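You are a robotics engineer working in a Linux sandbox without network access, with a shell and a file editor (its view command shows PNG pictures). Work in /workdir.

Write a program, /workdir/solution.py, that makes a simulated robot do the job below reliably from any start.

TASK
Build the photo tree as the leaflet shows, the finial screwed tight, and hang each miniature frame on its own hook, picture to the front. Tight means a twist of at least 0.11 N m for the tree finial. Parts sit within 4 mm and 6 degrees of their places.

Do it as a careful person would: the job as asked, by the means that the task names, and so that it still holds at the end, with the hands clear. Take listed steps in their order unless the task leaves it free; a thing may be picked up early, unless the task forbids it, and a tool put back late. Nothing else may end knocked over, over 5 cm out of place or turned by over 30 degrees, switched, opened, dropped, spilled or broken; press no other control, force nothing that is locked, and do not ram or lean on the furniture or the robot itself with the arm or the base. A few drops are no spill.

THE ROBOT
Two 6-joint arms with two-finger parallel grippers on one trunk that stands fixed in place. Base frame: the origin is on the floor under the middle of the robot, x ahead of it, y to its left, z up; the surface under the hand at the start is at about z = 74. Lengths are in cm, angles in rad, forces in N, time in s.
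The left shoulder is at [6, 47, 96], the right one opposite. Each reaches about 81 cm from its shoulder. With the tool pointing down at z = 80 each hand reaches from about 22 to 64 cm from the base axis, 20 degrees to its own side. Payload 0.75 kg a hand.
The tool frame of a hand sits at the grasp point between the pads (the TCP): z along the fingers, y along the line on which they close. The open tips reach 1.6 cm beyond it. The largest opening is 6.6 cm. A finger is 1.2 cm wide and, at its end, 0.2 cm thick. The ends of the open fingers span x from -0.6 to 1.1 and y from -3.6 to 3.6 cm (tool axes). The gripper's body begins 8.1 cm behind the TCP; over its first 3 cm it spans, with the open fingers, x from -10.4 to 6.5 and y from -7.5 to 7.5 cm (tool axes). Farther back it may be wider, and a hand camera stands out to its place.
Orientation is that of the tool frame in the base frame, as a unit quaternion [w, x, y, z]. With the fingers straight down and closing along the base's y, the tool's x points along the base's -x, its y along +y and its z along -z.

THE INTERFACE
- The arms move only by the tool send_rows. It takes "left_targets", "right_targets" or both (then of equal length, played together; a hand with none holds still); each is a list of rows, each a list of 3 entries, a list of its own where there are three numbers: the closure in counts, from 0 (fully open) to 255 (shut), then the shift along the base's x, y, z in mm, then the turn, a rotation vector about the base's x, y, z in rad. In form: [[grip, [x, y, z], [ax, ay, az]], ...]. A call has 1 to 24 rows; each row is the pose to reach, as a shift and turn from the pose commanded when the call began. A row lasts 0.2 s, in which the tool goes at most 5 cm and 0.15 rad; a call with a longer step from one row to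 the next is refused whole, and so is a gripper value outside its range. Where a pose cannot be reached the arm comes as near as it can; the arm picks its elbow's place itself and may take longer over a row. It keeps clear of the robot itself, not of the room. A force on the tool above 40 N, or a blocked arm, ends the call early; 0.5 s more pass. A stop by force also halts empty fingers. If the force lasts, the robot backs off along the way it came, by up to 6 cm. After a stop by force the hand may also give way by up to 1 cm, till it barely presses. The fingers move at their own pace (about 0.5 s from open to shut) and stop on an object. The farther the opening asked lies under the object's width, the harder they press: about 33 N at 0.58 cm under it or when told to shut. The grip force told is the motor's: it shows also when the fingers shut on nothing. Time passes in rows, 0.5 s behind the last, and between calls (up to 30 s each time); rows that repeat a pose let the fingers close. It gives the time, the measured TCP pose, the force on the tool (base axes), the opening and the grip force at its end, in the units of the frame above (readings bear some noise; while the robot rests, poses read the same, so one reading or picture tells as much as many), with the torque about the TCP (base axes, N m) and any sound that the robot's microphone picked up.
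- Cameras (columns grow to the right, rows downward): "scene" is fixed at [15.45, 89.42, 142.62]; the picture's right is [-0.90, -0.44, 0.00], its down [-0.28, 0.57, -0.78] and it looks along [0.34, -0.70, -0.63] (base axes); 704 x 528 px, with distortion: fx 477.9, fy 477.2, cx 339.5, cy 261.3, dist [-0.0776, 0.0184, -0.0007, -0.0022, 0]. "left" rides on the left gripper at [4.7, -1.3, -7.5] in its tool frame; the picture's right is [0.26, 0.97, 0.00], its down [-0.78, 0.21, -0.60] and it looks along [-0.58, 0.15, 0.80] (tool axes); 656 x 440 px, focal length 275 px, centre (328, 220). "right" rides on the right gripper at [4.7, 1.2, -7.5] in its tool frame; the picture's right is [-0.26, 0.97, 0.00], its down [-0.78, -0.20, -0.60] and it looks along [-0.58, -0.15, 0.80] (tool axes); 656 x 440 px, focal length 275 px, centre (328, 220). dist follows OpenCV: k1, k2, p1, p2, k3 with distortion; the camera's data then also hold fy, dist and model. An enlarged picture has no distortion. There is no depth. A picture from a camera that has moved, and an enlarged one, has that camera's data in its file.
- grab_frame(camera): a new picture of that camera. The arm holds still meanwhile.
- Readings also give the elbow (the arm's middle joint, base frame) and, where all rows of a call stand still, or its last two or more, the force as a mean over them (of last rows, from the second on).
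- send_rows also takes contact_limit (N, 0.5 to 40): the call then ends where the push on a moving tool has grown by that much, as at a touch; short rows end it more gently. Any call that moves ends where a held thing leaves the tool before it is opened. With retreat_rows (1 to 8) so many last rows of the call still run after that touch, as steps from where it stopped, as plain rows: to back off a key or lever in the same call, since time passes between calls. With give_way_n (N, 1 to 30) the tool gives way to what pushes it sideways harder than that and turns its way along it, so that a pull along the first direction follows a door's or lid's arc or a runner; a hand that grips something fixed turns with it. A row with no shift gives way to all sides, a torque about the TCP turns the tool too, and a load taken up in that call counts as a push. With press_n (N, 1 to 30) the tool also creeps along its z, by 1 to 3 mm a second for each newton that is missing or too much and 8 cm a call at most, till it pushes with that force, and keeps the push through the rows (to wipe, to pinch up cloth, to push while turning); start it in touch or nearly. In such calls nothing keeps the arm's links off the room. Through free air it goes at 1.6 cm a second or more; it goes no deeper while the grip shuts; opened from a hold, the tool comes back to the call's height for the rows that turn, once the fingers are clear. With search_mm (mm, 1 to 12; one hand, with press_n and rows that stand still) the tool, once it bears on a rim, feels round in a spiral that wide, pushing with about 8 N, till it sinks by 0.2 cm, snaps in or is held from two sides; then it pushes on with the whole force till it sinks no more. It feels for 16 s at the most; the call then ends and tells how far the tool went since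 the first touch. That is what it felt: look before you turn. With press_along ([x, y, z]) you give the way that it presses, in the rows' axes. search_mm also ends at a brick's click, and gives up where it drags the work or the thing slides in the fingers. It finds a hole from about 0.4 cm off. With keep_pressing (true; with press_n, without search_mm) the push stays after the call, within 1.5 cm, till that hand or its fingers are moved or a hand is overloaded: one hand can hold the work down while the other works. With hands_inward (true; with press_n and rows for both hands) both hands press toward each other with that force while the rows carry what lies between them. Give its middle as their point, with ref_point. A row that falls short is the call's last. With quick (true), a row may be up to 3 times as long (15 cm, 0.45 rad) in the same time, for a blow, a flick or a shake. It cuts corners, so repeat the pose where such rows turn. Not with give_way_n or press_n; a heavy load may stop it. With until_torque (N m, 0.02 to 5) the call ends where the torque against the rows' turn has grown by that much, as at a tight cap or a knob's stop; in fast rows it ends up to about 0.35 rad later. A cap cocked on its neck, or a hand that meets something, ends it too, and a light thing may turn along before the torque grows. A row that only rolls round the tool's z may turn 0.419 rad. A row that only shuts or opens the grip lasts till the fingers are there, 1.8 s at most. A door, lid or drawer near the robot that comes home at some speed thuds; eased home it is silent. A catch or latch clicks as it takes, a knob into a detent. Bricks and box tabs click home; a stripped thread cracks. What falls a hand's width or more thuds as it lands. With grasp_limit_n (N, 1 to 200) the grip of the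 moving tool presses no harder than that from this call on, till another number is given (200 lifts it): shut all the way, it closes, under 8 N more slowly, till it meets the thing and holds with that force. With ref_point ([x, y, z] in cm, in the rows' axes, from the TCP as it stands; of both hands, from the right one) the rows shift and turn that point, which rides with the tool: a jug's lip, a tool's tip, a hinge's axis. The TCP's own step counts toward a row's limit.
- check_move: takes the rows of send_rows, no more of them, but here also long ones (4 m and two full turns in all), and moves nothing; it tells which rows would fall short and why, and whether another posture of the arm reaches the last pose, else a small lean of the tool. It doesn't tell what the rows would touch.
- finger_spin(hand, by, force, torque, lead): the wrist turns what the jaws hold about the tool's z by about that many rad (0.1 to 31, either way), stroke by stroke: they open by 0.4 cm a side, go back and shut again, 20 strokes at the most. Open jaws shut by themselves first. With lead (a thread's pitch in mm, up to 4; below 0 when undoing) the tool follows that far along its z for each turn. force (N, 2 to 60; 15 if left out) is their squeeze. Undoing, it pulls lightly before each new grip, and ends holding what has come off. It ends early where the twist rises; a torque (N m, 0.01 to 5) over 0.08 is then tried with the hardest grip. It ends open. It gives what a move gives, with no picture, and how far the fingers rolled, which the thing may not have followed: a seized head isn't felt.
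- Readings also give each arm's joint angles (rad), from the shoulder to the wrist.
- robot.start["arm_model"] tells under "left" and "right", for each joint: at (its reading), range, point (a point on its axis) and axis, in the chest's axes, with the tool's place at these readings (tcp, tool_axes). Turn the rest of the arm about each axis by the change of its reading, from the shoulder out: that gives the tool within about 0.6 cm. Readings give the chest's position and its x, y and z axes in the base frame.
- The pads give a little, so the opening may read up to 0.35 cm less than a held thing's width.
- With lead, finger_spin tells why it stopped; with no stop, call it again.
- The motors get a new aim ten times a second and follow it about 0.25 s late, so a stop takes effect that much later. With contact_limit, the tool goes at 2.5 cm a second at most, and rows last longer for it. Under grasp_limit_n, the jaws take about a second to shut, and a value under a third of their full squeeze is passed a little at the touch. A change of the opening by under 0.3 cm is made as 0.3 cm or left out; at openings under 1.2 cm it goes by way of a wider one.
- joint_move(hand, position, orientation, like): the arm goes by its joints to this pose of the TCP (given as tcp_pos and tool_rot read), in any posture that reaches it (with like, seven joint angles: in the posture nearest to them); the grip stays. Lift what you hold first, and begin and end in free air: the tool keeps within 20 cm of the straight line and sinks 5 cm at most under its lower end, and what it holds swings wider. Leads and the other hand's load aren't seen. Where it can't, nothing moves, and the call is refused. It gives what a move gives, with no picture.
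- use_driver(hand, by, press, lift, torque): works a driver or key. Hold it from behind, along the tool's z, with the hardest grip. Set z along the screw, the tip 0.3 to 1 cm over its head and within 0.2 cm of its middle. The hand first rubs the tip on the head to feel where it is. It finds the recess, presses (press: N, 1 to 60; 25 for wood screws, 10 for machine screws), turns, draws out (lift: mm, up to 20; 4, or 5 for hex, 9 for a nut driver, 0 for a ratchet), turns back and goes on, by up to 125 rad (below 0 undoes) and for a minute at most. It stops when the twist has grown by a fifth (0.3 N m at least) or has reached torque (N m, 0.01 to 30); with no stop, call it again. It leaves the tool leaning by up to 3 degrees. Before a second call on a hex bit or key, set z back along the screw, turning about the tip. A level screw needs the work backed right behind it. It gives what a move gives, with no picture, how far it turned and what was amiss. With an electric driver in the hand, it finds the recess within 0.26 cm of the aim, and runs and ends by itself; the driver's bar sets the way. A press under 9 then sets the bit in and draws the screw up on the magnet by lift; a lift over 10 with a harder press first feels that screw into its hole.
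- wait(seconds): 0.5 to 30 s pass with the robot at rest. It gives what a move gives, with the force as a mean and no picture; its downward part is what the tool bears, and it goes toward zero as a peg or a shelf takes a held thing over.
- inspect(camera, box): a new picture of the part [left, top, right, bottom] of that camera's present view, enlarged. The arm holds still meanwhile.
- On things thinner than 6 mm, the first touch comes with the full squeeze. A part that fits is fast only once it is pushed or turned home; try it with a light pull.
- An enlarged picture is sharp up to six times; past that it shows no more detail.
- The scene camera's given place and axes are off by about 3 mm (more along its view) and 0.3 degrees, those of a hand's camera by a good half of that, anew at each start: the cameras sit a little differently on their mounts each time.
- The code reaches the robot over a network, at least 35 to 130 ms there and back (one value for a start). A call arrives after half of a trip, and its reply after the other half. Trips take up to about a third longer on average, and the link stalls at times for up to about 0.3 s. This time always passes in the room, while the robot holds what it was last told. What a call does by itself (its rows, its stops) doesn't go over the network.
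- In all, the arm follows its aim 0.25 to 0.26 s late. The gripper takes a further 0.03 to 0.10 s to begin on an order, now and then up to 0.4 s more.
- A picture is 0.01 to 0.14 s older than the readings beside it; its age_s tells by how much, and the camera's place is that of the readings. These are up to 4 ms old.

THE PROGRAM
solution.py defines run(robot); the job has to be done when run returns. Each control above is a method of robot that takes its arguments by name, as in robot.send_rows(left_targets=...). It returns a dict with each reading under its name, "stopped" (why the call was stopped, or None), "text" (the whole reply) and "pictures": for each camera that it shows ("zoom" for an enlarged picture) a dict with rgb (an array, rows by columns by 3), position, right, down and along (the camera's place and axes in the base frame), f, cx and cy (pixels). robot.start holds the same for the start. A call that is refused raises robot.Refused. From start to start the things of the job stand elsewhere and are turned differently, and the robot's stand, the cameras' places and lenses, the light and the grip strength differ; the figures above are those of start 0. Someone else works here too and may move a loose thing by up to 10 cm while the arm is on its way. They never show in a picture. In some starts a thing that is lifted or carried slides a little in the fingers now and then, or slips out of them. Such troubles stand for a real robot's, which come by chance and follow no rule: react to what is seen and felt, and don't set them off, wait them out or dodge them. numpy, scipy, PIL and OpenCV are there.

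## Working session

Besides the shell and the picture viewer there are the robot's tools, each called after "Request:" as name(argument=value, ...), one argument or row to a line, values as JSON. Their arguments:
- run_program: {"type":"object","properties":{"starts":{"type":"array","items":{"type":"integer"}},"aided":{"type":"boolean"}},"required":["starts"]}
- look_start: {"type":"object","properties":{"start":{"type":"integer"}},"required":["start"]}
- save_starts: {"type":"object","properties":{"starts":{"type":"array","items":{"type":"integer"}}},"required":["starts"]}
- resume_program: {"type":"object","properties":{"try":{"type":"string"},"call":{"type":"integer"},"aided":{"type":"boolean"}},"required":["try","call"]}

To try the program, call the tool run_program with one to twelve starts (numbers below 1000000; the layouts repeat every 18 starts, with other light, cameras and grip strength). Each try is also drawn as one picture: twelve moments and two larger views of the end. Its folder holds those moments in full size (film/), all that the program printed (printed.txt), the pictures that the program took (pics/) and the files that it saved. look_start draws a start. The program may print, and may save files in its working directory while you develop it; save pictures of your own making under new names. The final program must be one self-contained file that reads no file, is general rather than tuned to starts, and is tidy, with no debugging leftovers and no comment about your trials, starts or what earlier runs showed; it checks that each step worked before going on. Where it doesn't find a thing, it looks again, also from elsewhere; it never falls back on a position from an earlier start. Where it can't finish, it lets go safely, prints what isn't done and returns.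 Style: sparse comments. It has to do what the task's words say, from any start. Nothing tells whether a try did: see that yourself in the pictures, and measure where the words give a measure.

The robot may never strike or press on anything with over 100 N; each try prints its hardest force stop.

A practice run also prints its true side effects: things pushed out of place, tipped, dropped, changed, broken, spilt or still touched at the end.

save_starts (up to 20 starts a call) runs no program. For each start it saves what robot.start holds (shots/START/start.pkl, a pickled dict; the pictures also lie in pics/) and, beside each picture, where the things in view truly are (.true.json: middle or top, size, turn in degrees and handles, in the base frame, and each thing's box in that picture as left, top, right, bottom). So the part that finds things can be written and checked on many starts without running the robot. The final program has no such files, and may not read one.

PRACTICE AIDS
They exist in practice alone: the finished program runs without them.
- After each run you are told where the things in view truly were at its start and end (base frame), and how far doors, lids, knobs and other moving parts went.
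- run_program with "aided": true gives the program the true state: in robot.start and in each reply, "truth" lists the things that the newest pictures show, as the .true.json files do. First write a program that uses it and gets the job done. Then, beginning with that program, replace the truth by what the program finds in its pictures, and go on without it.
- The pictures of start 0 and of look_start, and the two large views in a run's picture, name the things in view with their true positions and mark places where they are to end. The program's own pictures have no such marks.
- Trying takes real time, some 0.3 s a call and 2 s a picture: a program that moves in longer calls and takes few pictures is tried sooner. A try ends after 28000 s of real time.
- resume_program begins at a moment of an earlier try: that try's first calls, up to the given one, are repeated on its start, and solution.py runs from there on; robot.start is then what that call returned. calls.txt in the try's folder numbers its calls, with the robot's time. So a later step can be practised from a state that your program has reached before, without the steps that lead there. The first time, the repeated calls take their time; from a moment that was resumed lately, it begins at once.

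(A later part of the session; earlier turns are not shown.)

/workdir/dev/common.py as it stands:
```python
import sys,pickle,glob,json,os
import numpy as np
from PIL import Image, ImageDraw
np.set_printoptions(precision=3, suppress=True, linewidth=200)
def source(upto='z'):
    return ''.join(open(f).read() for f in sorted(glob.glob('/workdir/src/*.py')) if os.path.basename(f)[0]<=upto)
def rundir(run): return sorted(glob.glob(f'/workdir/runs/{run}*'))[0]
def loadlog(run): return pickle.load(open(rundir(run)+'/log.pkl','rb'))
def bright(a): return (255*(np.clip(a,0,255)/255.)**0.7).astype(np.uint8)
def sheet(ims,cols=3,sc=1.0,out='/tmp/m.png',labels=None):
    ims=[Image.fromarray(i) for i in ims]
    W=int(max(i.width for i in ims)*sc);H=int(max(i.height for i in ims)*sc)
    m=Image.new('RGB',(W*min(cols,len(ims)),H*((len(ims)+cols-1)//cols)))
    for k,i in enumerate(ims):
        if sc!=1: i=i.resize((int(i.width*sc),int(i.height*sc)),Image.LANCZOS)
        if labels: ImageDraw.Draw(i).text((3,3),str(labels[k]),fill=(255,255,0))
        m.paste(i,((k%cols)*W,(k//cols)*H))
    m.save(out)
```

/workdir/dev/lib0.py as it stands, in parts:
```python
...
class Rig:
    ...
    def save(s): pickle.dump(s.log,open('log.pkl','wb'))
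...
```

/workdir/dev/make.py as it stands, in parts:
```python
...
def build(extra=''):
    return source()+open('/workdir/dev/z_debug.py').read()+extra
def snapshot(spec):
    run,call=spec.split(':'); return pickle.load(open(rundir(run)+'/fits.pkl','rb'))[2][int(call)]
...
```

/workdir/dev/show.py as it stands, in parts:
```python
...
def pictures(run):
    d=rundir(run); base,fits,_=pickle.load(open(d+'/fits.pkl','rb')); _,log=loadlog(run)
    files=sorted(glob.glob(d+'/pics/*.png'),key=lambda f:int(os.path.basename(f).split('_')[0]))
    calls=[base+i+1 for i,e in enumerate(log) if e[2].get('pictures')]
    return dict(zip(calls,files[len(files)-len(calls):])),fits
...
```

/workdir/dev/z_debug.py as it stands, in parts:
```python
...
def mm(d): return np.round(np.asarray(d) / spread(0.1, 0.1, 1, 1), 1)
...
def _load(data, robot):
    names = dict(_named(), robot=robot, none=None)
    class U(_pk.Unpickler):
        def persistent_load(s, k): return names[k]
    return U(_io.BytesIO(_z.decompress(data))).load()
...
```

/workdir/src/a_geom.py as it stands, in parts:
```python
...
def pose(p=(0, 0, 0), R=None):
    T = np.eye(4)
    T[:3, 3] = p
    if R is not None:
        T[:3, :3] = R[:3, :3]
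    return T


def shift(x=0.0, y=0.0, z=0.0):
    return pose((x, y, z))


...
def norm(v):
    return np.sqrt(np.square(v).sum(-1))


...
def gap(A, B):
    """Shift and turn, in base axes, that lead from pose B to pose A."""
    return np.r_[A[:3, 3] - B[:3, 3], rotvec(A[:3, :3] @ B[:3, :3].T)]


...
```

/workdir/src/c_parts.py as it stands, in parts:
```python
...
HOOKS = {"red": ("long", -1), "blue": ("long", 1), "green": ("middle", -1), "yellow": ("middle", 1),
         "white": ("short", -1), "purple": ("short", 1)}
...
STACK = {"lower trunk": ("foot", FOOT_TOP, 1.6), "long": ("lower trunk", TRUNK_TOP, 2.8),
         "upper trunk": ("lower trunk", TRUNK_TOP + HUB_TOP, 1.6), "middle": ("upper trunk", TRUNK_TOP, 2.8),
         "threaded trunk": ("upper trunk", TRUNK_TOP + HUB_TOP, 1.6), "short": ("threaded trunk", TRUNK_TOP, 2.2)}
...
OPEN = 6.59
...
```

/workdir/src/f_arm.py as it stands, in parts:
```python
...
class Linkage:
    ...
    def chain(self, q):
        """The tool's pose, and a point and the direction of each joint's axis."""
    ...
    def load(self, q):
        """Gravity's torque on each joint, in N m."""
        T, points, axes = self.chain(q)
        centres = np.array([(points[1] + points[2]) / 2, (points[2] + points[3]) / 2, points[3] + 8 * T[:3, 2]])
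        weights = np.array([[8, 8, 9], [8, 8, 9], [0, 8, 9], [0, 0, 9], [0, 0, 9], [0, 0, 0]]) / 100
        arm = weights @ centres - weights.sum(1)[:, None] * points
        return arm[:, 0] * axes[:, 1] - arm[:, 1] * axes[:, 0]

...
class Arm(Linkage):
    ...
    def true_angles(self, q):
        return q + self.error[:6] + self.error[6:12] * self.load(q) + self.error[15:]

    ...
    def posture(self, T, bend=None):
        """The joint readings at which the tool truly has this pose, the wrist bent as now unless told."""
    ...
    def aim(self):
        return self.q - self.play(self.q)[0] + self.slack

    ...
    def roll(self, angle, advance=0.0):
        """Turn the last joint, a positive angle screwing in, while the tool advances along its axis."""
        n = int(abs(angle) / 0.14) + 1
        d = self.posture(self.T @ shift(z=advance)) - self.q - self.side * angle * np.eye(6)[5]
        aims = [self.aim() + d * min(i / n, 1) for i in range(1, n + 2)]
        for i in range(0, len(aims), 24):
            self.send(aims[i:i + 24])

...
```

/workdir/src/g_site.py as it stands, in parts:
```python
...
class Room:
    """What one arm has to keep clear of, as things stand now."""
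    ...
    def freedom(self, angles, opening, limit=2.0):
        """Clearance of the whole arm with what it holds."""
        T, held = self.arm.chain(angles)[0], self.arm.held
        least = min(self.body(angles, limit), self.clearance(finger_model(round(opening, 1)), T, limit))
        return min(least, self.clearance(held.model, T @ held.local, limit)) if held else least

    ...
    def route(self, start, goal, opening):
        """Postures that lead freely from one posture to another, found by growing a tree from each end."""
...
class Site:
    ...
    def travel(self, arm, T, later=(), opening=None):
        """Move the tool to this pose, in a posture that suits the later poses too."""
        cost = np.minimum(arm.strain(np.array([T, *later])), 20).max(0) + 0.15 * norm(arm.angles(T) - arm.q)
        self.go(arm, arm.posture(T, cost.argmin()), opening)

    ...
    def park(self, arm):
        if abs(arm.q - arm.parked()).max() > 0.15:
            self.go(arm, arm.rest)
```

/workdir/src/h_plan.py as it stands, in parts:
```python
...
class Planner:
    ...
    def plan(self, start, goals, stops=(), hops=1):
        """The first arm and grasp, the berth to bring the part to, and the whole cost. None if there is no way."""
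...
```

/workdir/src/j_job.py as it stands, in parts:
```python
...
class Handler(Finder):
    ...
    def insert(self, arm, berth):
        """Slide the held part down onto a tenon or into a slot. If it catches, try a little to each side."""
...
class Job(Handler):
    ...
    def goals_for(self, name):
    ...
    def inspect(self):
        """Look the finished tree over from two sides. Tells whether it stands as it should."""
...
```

View /tmp/m.png

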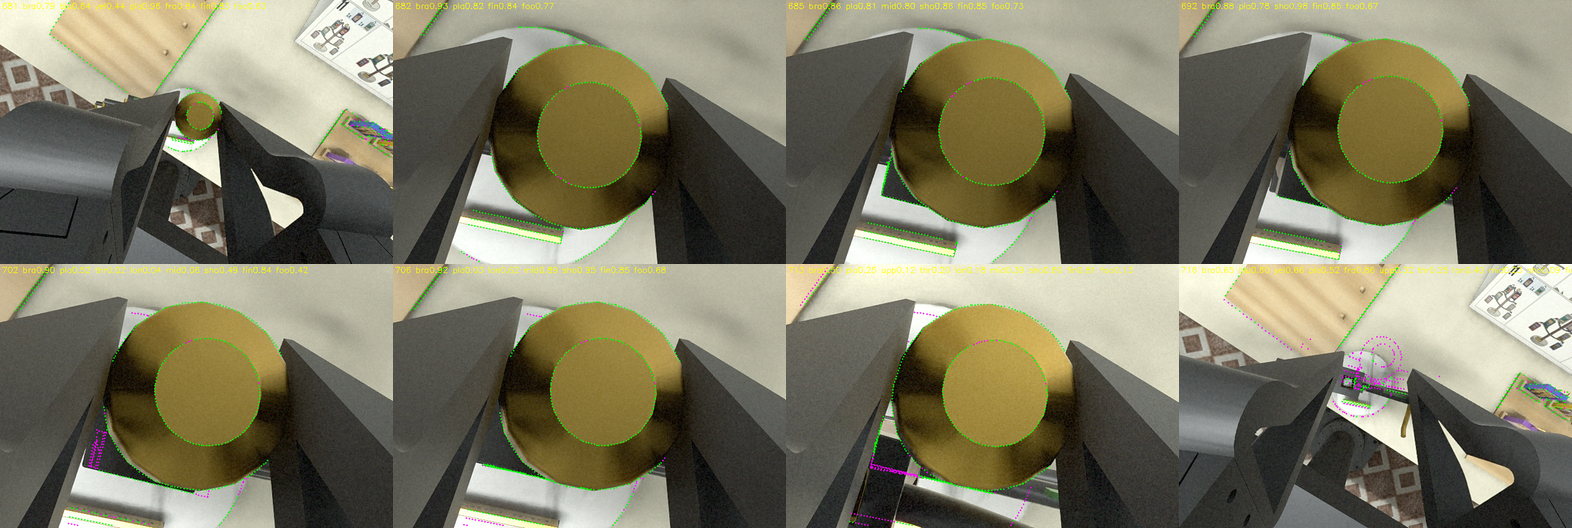

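```bash
cd /workdir; sed -n 100,205p src/h_plan.py; cat > /tmp/q.py <<'E'
import sys; sys.path.insert(0,'/workdir/dev')
from make import *; import types
exec(build())
base,log=0,loadlog('035_start6')[1]
job=_load(snapshot('035_start6:651'),types.SimpleNamespace())
part=job.parts['finial']; goals=job.goals_for('finial')
arm,grasp,berth,cost=job.plan(part,goals,[])
print(arm.name,np.round(grasp.T[:3,1:3].T.ravel(),2),cost, arm.command-arm.aim())
job.right.q=np.delete(log[652][2]['right_joint angles'],2); job.right.frames=None
T=part.T@grasp.T@shift(z=-4.5); goal=arm.posture(T,0); room=Room(job,arm)
print(np.round(T[:3,3],1),room.freedom(arm.true_angles(goal),4.1), room.freedom(arm.true_angles(arm.q),4.1))
path=room.route(arm.true_angles(arm.q),arm.true_angles(goal),4.1); print(len(path))
last=arm.true_angles(arm.q)
for q in path:
    for s in np.linspace(0,1,25)[8:]:
        qq=last+(q-last)*s; print(np.round(arm.chain(qq)[0][:3,3],1),round(room.freedom(qq,4.1),2),end=' | ')
    last=q; print()
E
python3 /tmp/q.py
```

```text
        out += makeshifts([Z * 1.2], [X], 5.2) + makeshifts(grid((-1.9, 1.9), [0], [2.9]), [Z], 5.8)
        out += makeshifts(grid((-1.9, 1.9), [0], (0.8, 5.0)), [Y], 0.92)
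    return out


def plate_grasps(part):
    out = [Grasp((x, 0, 2.15), c, -Z, p, 0.36, 1.5) for x in (-2, 0, 2) for c in (Y, -Y) for p in range(-45, 46, 15)]
    if part.tumbled:
        out += makeshifts(grid((-2.2, 0, 2.2), [0], [1.4]), [Z], 2.8) + makeshifts(grid((-2.2, 2.2), [0], (0.65, 2.15)), [Y], 0.36)
    return edge_grasps(2.05, 6.0, 0) + out


def foot_grasps(part):
    sides = [(c, 0.9, 0) for c in around(Z, X, 90)] + [(c, 1.2, 6) for c in around(Z, unit(X + Y), 90)]
    return [Grasp(Z * 2.85, c, -Z, p, width, cost + abs(p) / 30, firm=not cost) for c, width, cost in sides for p in range(-40, 61, 10)]


def grasps_of(part):
    """The grasps for a part as it lies, raised a little where the fingertips would reach under it."""
    kinds = {"trunk": trunk_grasps, "branch": branch_grasps, "finial": finial_grasps, "frame": frame_grasps,
             "plate": plate_grasps, "foot": foot_grasps}
    grasps, up = kinds[part.kind](part), part.T[2, :3]
    floor = (part.model.points @ up).min() + 0.14
    for grasp in grasps:
        lack = floor - (apply(grasp.T, finger_model(round(grasp.wide, 1)).points) @ up).min()
        if 0 < lack < 0.65:
            grasp.T, grasp.cost = pose(up * lack) @ grasp.T, grasp.cost + 4 * lack
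    return grasps


class Planner:
    """Finds the grasps and resting places by which a part gets from where it is to one of its goals."""

    def __init__(self, site, part, holder=None):
        self.part, self.holder = part, holder
        self.rooms = {arm: Room(site, arm, [part]) for arm in site.arms}
        for arm, room in self.rooms.items():
            other = site.other(arm)
            room.other = other.balls(other.rest if other is holder else other.parked())
        self.options = list(itertools.product(site.arms, grasps_of(part)))
        if holder:
            self.options.append((holder, holder.grasp))
            holder.grasp.T = inv(part.local)

    def rough(self, berth):
        """The cost of each grasp at this berth, from reach and the table alone."""
        cost = np.empty(len(self.options))
        for arm in self.rooms:
            mine = np.array([a is arm for a, _ in self.options])
            G = np.array([g.T for a, g in self.options if a is arm])
            tool = berth.T @ G
            strain = np.max([arm.strain(T) for T in (tool, tool @ shift(z=-berth.back), berth.way[-1] @ G)], 0).min(-1)
            lowest = (tool[:, 2, :3] @ palm_model(arm.side).points.T).min(1) + tool[:, 2, 3]
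            cost[mine] = np.where((lowest > TABLE + 0.3) & (tool[:, 2, 2] < 0.55), strain + 6 * np.maximum(tool[:, 2, 2], 0), np.inf)
        return cost + berth.cost + [g.cost / 2 + 16 * (berth.kind != "table" and not g.firm) for _, g in self.options]

    def squeeze(self, berth, arm, grasp):
        """The added cost for tight room at this berth, infinite where the hand does not fit."""
        room, tool = self.rooms[arm], berth.T @ grasp.T
        wide, shut = finger_model(round(grasp.wide, 1)), finger_model(round(grasp.width, 1))
        tips, body, held = 0.6, 1.5, arm is self.holder and grasp is arm.grasp
        for model, least in ((wide, 0.08), (shut, -0.25), (palm_model(arm.side), 0.08)):
            if not held and model.clearance(apply(inv(grasp.T), self.part.model.cloud), 1) < least:
                return np.inf
        poses = [(wide, tool @ shift(z=-back)) for back in (0, 1, 2, berth.back)]
        for a, b in zip([berth.T] + berth.way, berth.way):
            poses += [(shut, (a + (b - a) * t) @ grasp.T) for t in (0.5, 1)]
        tools = np.array([T for _, T in poses])
        if np.isinf(arm.strain(tools).max(0)).all():
            return np.inf
        for (model, T), angles in zip(poses, arm.angles(tools)):
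            tips, body = min(tips, room.clearance(model, T, 0.6)), min(body, room.body(angles[0], 1.5))
            if tips < 0.08 - 0.15 * held or body < 0.25 - 0.15 * held:
                return np.inf
        return 3 * (0.6 - tips) + 2 * (1.5 - body)

    def plan(self, start, goals, stops=(), hops=1):
        """The first arm and grasp, the berth to bring the part to, and the whole cost. None if there is no way."""
        berths = ([start] if start else []) + list(goals) + list(stops)
        first, last = int(bool(start)), int(bool(start)) + len(goals)
        cost, checked = np.array([self.rough(b) for b in berths]), set()
        held = np.r_[np.full(len(self.options) - 1, np.inf), 0]
        for _ in range(1500):
            taken, left = [cost[0] if start else held], []
            for _ in range(hops):
                left.append(taken[-1] + cost)
                arrival = left[-1][last:].min(1, initial=np.inf)[:, None] + 4
                taken.append((arrival + cost[last:]).min(0, initial=np.inf))
            hop = int(np.argmin([total[first:last].min() for total in left]))
            b = first + left[hop][first:last].min(1).argmin()
            if not np.isfinite(left[hop][b].min()):
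                return None
            edges, whole = [], left[hop][b].min()
            for k in range(hop, -1, -1):
                g, target = left[k][b].argmin(), b
                b = last + (left[k - 1][last:].min(1) + cost[last:, g]).argmin() if k else 0
                edges += [(target, g)] + ([(b, g)] if k or start else [])
            fresh = [edge for edge in edges if edge not in checked]
            if not fresh:
                return *self.options[g], berths[target], whole
            for b, g in fresh:
                cost[b, g] += self.squeeze(berths[b], *self.options[g])
                checked.add((b, g))
        return None


left [ 1.    0.    0.    0.    0.5  -0.87] 2.3482874476901943 [ 0.11 -0.   -0.01 -0.07 -0.    0.13]
[42.3 19.5 81.1] 1.9620192902955036 2.0
1
[ 25.2  33.6 103.2] 2.0 | [ 26.5  32.5 103.3] 2.0 | [ 27.9  31.4 103.1] 2.0 | [ 29.3  30.2 102.8] 2.0 | [ 30.7  29.1 102.2] 2.0 | [ 32.1  28.  101.4] 2.0 | [ 33.5  26.9 100.4] 2.0 | [34.8 25.8 99.2] 2.0 | [36.1 24.9 97.8] 2.0 | [37.3 23.9 96.2] 2.0 | [38.4 23.1 94.4] 2.0 | [39.4 22.3 92.5] 2.0 | [40.2 21.6 90.4] 2.0 | [41.  21.  88.1] 2.0 | [41.6 20.5 85.8] 2.0 | [42.  20.2 83.3] 1.99 | [42.2 19.9 80.7] 1.96 | 
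```

```bash
cd /workdir; cat > /tmp/q.py <<'E'
import sys; sys.path.insert(0,'/workdir/dev')
from make import *; import types
exec(build())
rows=[]
for r in (1,2,6,7,10,13,17):
    snaps=pickle.load(open(rundir(f'035_start{r}')+'/fits.pkl','rb'))[2]
    for c,s in snaps.items():
        job=_load(s,types.SimpleNamespace())
        for a in job.arms:
            w=a.chain(a.q)[1]; rows.append((norm((w[3]-w[0])[:2]),*(a.command-a.aim())))
rows=np.array(rows); np.set_printoptions(precision=3)
for lo,hi in ((0,6),(6,20),(20,99)):
    m=(rows[:,0]>=lo)&(rows[:,0]<hi); print(lo,hi,m.sum())
    if m.any(): print(np.percentile(abs(rows[m,1:]),[50,90,99],axis=0)); print('mean',rows[m,1:].mean(0))
E
python3 /tmp/q.py
```

```text
0 6 273
[[0.017 0.003 0.006 0.012 0.004 0.021]
 [0.07  0.008 0.011 0.044 0.008 0.076]
 [0.116 0.012 0.013 0.072 0.012 0.128]]
mean [ 0.009  0.    -0.006 -0.006 -0.003  0.01 ]
6 20 0
20 99 265
[[0.002 0.003 0.007 0.004 0.004 0.004]
 [0.004 0.008 0.016 0.012 0.009 0.011]
 [0.007 0.015 0.027 0.018 0.013 0.018]]
mean [ 0.    -0.001 -0.008 -0.001  0.001  0.001]
```

```bash
cd /workdir; cat dev/replay.py; cat > /tmp/q.py <<'E'
import sys; sys.path.insert(0,'/workdir/dev')
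from make import *; import types
exec(build())
snaps=pickle.load(open(rundir('035_start1')+'/fits.pkl','rb'))[2]
for c in [k for k in snaps if k>590]:
    job=_load(snaps[c],types.SimpleNamespace())
    if c not in (892,1138) and c>700: continue
    print(c)
    for n in [*STACK,'finial',*HOOKS]:
        t=job.parts[n]
        if t.berth: print('   ',n.ljust(15),mm(gap(t.local,t.berth.seat)), mm(np.sqrt(np.diag(job.belief.cov)[t.at])))
E
python3 /tmp/q.py | tail -42
```

```text
# replay.py RUN SNAP END : feed the logged readings and pictures to the filter, from a snapshot on
import sys,types; sys.path.insert(0,'/workdir/dev')
from make import *
from show import pictures
exec(build())
def shot_of(log,files,base,c):
    (name,s),=log[c-base-1][2]['pictures'].items() if len(log[c-base-1][2]['pictures'])==1 else [(None,None)]
    s=dict(s); s['rgb']=np.array(Image.open(files[c]).convert('RGB')); return s
def overlay(pic,S,text):
    im=np.ascontiguousarray((255*(pic.rgb/max(np.percentile(pic.rgb,99.5),60)).clip(0,1)**0.7).astype(np.uint8))
    for t,s in S.items():
        for v,k in zip(np.round(pic.project(apply(t.T,s.P))[0]).astype(int),s.match): cv2.circle(im,(int(v[0]),int(v[1])),1,(0,255,0) if k>0.4 else (255,0,255),-1)
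    cv2.putText(im,text,(3,14),0,0.45,(255,255,0),1); return im
def replay(run,a,b,hook=lambda job,c:0):
    job=_load(snapshot(f'{run}:{a}'),types.SimpleNamespace()); files,fits=pictures(run); _,log=loadlog(run)
    base=pickle.load(open(rundir(run)+'/fits.pkl','rb'))[0]; ims={}; moved=True
    for c in range(a+1,b+1):
        name,k,r=log[c-base-1]; hook(job,c)
        if name in('send_rows','joint_move'):
            arm=job.left if 'left_targets' in k or k.get('hand')=='left' else job.right
            q=arm.q; arm.read(r); arm.shaken(norm((arm.q-q)*LEVER)); moved=True
        elif c in files:
            eye={'scene':job.scene,'left':job.left.camera,'right':job.right.camera}[k['camera']]
            for arm in job.arms:
                if arm.held and moved: arm.held.loosen(SLIDE,PINCH)
            moved=False; s=shot_of(log,files,base,c); lens=job.lens(eye)
            if eye.parent: eye.parent.refine(camera_pose(s)@inv(eye.parent.mount),4)
            pic=Picture(s,eye,lens.blockers); S=fit(job.belief,pic,job.things,job.things)
            held=[arm.held for arm in job.arms if arm.held]
            print(c,eye.name,{t.name[:4]:round(float(x.match.mean()),2) for t,x in S.items()},[np.round(np.r_[t.local[:3,3],rotvec(t.local)/DEG],2) for t in held])
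            ims[c]=overlay(pic,S,str(c))
    return job,ims
if __name__=='__main__':
    job,ims=replay(sys.argv[1],int(sys.argv[2]),int(sys.argv[3])); sheet(list(ims.values())[-9:],cols=3,sc=0.75)
    upper trunk     [ 0.3 -0.1  0.1 -0.3 -0.3  2.7] [0.2 0.2 0.2 0.4 0.4 3.8]
    middle          [ 0.2  0.1  0.1  0.3  0.5 -1.2] [0.1 0.2 0.2 0.4 0.3 2.7]
    threaded trunk  [ 0.3  0.2 -0.4  0.1  0.2 -1.4] [0.2 0.2 0.3 0.4 0.4 3.6]
    short           [-0.  -0.1  0.6 -0.2 -0.1  0.6] [0.2 0.2 0.2 0.6 0.5 3. ]
    finial          [ 0.1 -0.1 -5.3 -0.6 -0.9  0. ] [0.2 0.2 0.2 0.2 0.2 1.4]
    red             [ -62.3   13.1   93.   103.3 -102.1  -39.4] [0.3 0.3 0.6 0.2 0.2 0.3]
700
    lower trunk     [ 0.3 -0.1  0.2 -0.3 -3.  -3.8] [0.1 0.1 0.2 0.2 0.2 2.6]
    long            [-0.   0.1 -0.   0.5 -1.1  2. ] [0.1 0.1 0.2 0.4 0.2 2.6]
    upper trunk     [ 0.2  0.1  0.2  0.3 -2.1  2.8] [0.2 0.2 0.2 0.3 0.3 3.1]
    middle          [0.2 0.  0.1 0.3 0.8 0.1] [0.2 0.1 0.2 0.4 0.3 2.3]
    threaded trunk  [ 0.3  0.2 -0.5  0.   0.  -1.2] [0.2 0.2 0.3 0.3 0.3 2.9]
    short           [ 0.  -0.3  0.5  0.2  0.7  1.4] [0.2 0.1 0.2 0.3 0.3 2.2]
    finial          [ 0.2 -0.2 -5.4 -0.7 -0.9  0.1] [0.2 0.1 0.2 0.2 0.2 1.4]
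    red             [-0.7 -0.1 -0.1 -0.4  0.3 -0.3] [0.2 0.3 0.2 0.1 0.1 0.2]
892
    lower trunk     [ 0.1  0.2  0.4  2.1 -2.8 -7.1] [0.2 0.2 0.3 0.3 0.3 1.6]
    long            [-0.  -0.  -0.   0.3  0.2  5.2] [0.3 0.2 0.3 0.7 0.5 1.6]
    upper trunk     [-0.   0.1  0.5  3.5 -2.9  4.1] [0.3 0.2 0.3 0.4 0.5 1.8]
    middle          [ 0.  -0.1 -0.  -0.4 -0.   1.8] [0.1 0.2 0.2 0.4 0.3 1.6]
    threaded trunk  [ 0.2 -0.   0.6  2.6 -2.8  0.3] [0.2 0.2 0.2 0.3 0.3 1.8]
    short           [-0.1 -0.2  0.1  1.   0.2  0.7] [0.1 0.1 0.1 0.3 0.2 1.6]
    finial          [ 0.4 -0.4 -4.8 -0.6 -0.8  0.7] [0.1 0.1 0.1 0.1 0.2 1.2]
    red             [ 1.   2.4  0.1  2.6 -1.3 -0.1] [0.9 0.4 0.5 0.6 1.  0.7]
    blue            [ 3.3  1.8  0.1  0.3 -2.9 -1.5] [1.2 1.1 0.5 0.8 0.9 1.9]
    green           [ 1.  -2.4  0.  -0.2 -2.1 -0.6] [0.7 0.4 0.5 0.7 1.  0.7]
    yellow          [ 0.6  1.8 -0.1  2.  -0.3  0.7] [0.5 0.5 0.2 0.3 0.4 0.4]
    white           [-0.3 -7.8 -0.7  0.   0.2 -1. ] [0.2 0.3 0.2 0.2 0.1 0.3]
1138
    lower trunk     [ 0.   0.   0.2 -0.1 -0.1 -6.2] [0.1 0.1 0.2 0.2 0.2 1.1]
    long            [-0.   0.   0.1 -0.1  0.1  5.9] [0.2 0.1 0.2 0.3 0.2 1.1]
    upper trunk     [ 0.1  0.1  0.1  0.7 -0.   4.5] [0.2 0.2 0.2 0.2 0.3 1.3]
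    middle          [-0.1 -0.  -0.2  1.1 -0.1  4.8] [0.2 0.2 0.2 0.4 0.2 1.1]
    threaded trunk  [-0.1 -0.3  0.2  3.2 -0.  -2. ] [0.3 0.3 0.3 0.4 0.4 1.3]
    short           [-0.1 -0.2  0.2 -0.4  0.3  4.1] [0.2 0.2 0.3 0.4 0.3 1.3]
    finial          [ 0.3 -0.1 -5.1 -0.2 -0.9  0. ] [0.2 0.2 0.3 0.3 0.3 1.5]
    red             [-1.3 -1.6  0.3 -0.9  1.1  0.5] [0.2 0.2 0.2 0.1 0.2 0.2]
    blue            [ 0.1 -4.8  0.5 -2.3 -0.  -0.2] [0.1 0.2 0.2 0.1 0.1 0.1]
    green           [-0.2 -4.4  1.  -0.7  0.   1. ] [0.2 0.2 0.2 0.1 0.1 0.2]
    yellow          [ 0.3 -4.1  0.5 -1.4 -0.1 -0.9] [0.2 0.2 0.2 0.1 0.1 0.2]
    white           [-0.6  1.1  0.5  1.   0.5 -3.5] [0.2 0.2 0.3 0.1 0.2 0.2]
    purple          [-0.3 -1.1  0.1 -0.1  0.1 -0.2] [0.2 0.2 0.2 0.1 0.1 0.2]
```

```bash
cd /workdir; sed -n 418,424p runs/035_start1/notes.txt | cut -c1-200; C=2 S=1.1 python3 dev/show.py 035_start1 979 980 986 991
```

```text
[960] confirm finial 0.68 [-0.  0. -0.]
[963] gripped finial 2.46 2.56 [ 0.  -0.4 -0.9  0.2 -0.1 -0.1]
[966] twists [-1.54  1.01 -2.21] 0.002594391763014606
[969] twists [-0.16  5.76  7.56] -0.0162759710061028
[972] twists [-0.31  3.33 -3.5 ] 0.043707790293365974
[975] twists [-0.42  3.28 -0.6 ] -0.019021240817650675
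[976] twists [-0.22  3.68 -0.  ] -0.02355068416738255
```

View /tmp/m.png

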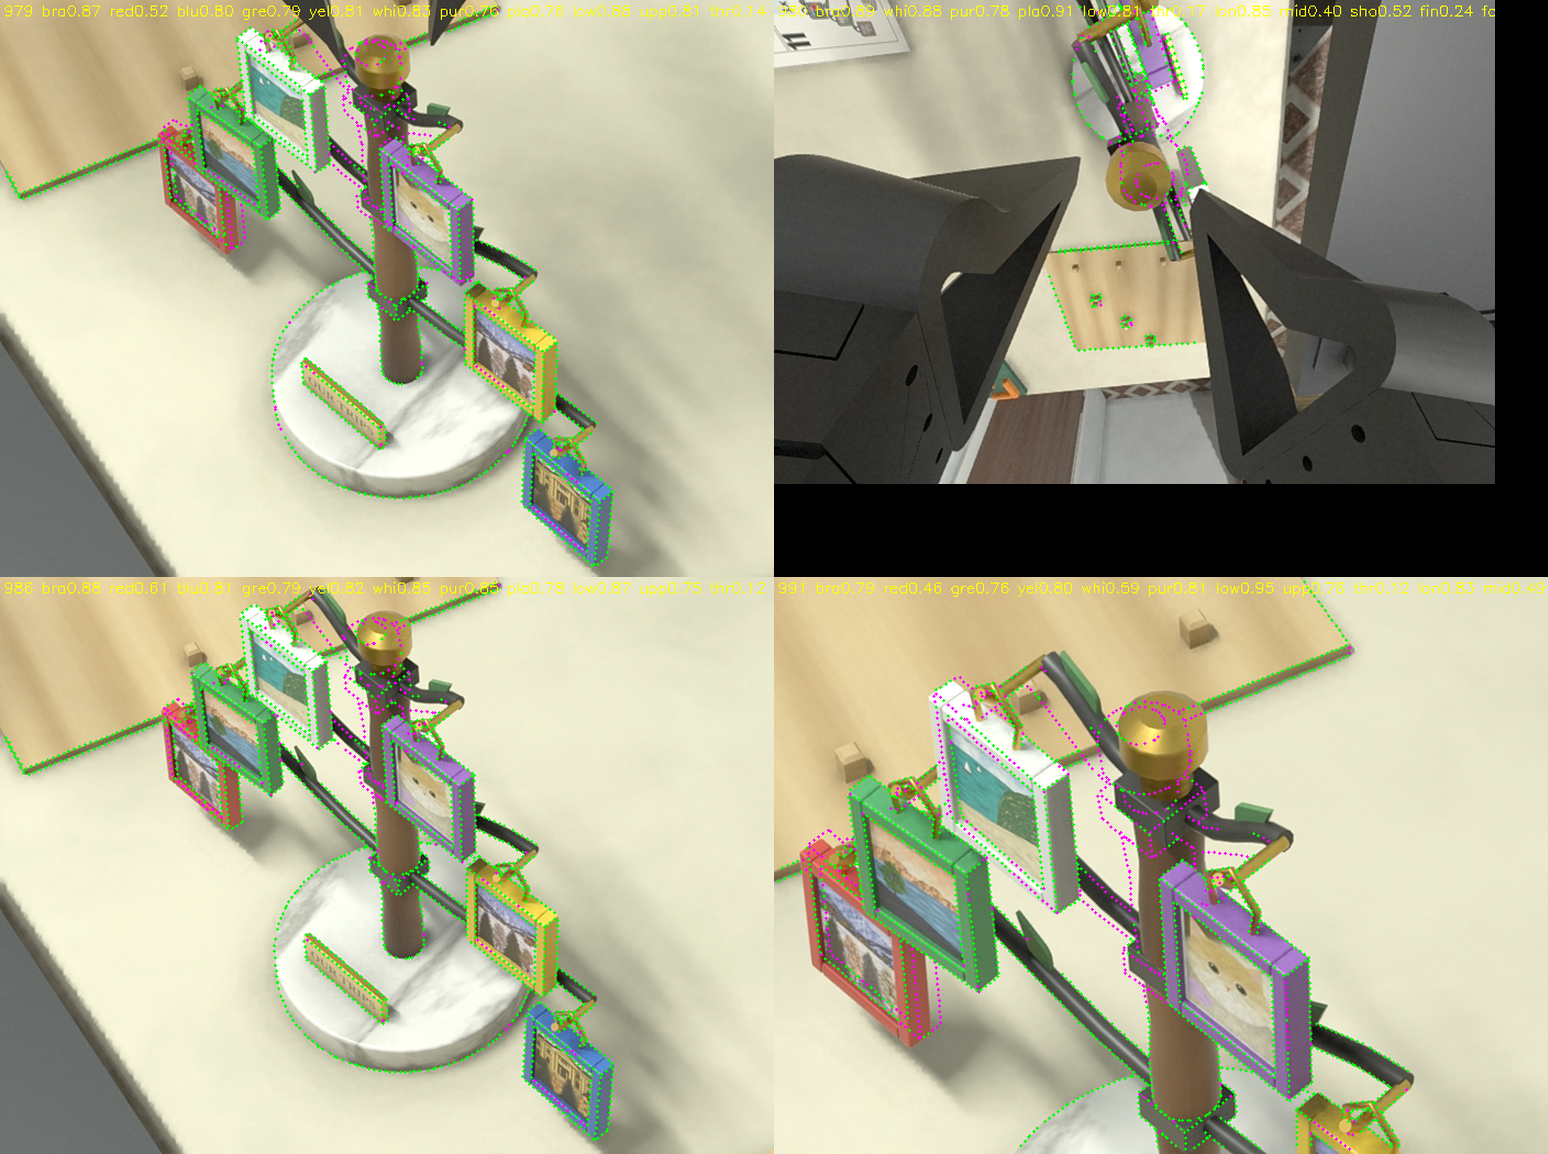

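```bash
cd /workdir; python3 - <<'E'
import json,glob
d=json.load(open(glob.glob('shots/0/pics/*scene*.true.json')[0])); print(d.keys())
for k,v in d.items():
    if k!='things': print(k,str(v)[:600])
for t in d['things']:
    if 'red' in t['name'] or 'short' in t['name'] or 'foot' in t['name']: print(t)
E
ls runs/035_start1/film; python3 -c "
from PIL import Image
im=Image.open('/workdir/runs/035_start1/film.png'); print(im.size); w,h=im.size; im.crop((0,int(h*0.5),w,h)).save('/tmp/m.png')"
```

```text
dict_keys(['time_s', 'things'])
time_s 0.0
{'name': 'short branch', 'centre': [71.1, 34.3, 75.7], 'size': [10.9, 4.0, 3.4], 'yaw': 53.0, 'tilt': 0, 'foot_top_z': [74.0, 77.4], 'box': [192, 271, 244, 300]}
{'name': 'red miniature frame', 'centre': [52.6, -27.2, 78.6], 'size': [5.2, 1.0, 8.0], 'yaw': -95.0, 'tilt': 0, 'foot_top_z': [74.6, 82.6], 'box': [398, 156, 411, 182]}
{'name': 'tree foot', 'centre': [55.0, 7.0, 75.8], 'size': [13.7, 13.7, 3.6], 'yaw': -90.0, 'tilt': 0, 'foot_top_z': [74.0, 77.6], 'box': [315, 221, 374, 262]}
00_0s.png
01_35s.png
02_128s.png
03_188s.png
04_267s.png
05_413s.png
06_574s.png
07_875s.png
08_1023s.png
09_1210s.png
10_1498s.png
11_1727s.png
(1280, 1000)
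```

View /tmp/m.png

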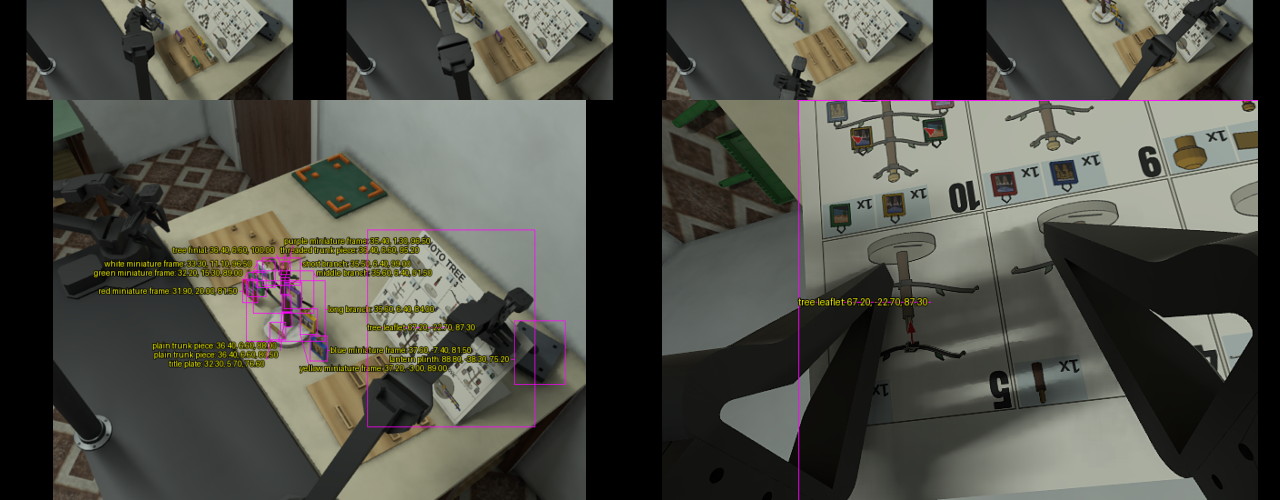

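```bash
cd /workdir; ls *.png dev/*.png 2>/dev/null | head -30; ls runs | head -8; C=4 S=0.5 R=1 python3 dev/show.py 035_start1 $(grep -E 'candidate threaded' runs/035_start1/notes.txt | awk -F'[][]' '{print $2}' | uniq | tail -24 | tr '\n' ' ')
```

```text
002_start1
003_start1
004_start4
005_start4
007_start22
007_start4
008_start4
009_start4
```

View /tmp/m.png

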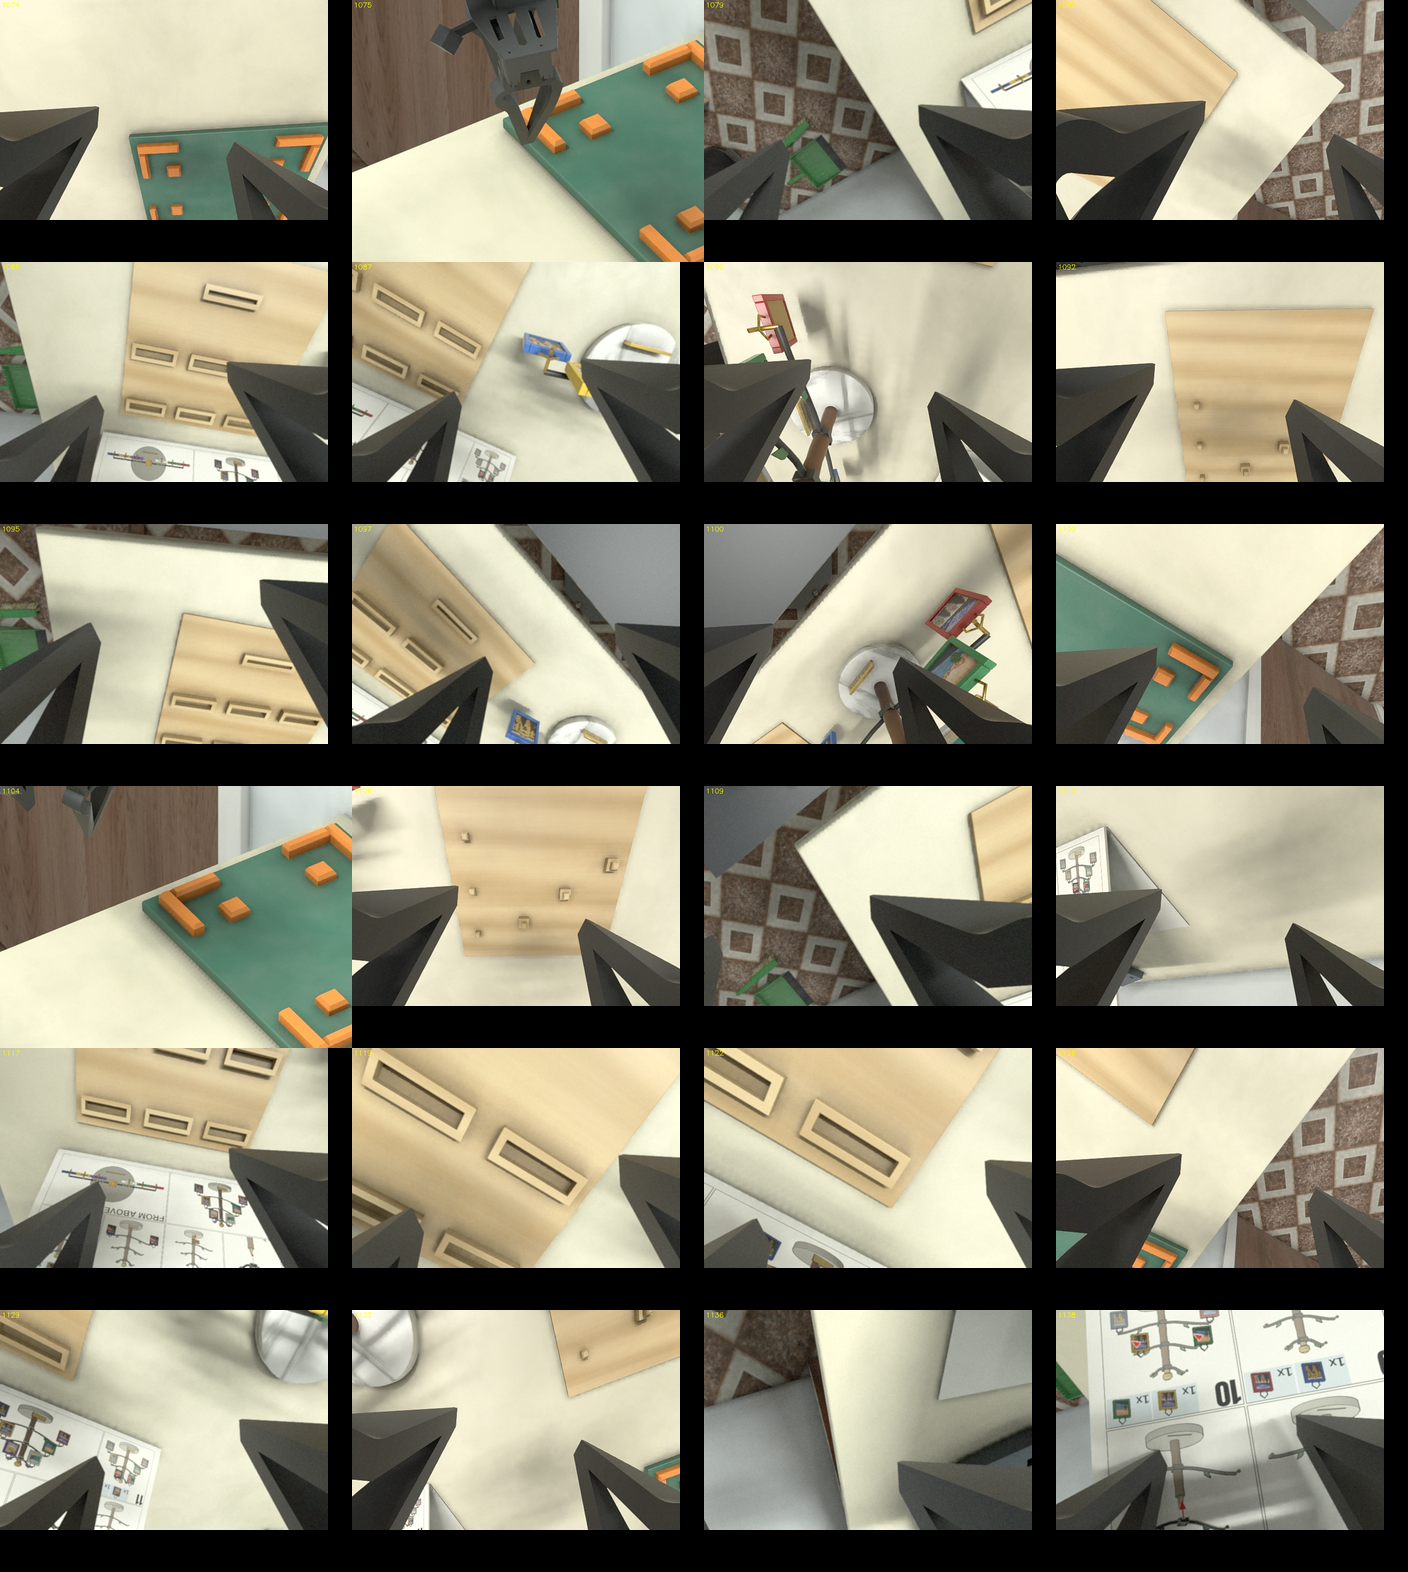

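```bash
cd /workdir; cat > dev/x_leaf.py <<'E'

def _script(job):
    from PIL import Image
    arm = job.right
    for a in job.arms: job.park(a)
    job.travel(arm, np.array(_T), [], OPEN)
    r = job.robot.inspect(camera="right", box=[100, 150, 350, 318])
    Image.fromarray(r["pictures"]["zoom"]["rgb"]).save("leaf.png")
E
cat > /tmp/q.py <<'E'
import sys; sys.path.insert(0,'/workdir/dev')
from make import *; import types
exec(build())
log=loadlog('035_start1')[1]; r=log[1115][2]; print(log[1115][0],log[1116][:2])
T=pose(r['right_tcp_pos'],Rotation.from_quat(np.roll(r['right_tool_rot'],-1)).as_matrix())
open('/workdir/dev/x_leaf.py','a').write(f'_T={T.tolist()}\n')
print(list(pickle.load(open(rundir('035_start1')+'/fits.pkl','rb'))[2])[:3])
E
python3 /tmp/q.py; python3 - <<'E'
import sys; sys.path.insert(0,'/workdir/dev')
from show import *
f,_=pictures('035_start1'); im=Image.open(f[1117]); print(im.size); im.crop((100,190,360,310)).resize((1300,600),Image.BICUBIC).save('/tmp/m.png')
E
```

```text
send_rows ('inspect', {'camera': 'right', 'box': [113, 0, 553, 295]})
[39, 58, 73]
(656, 440)
```

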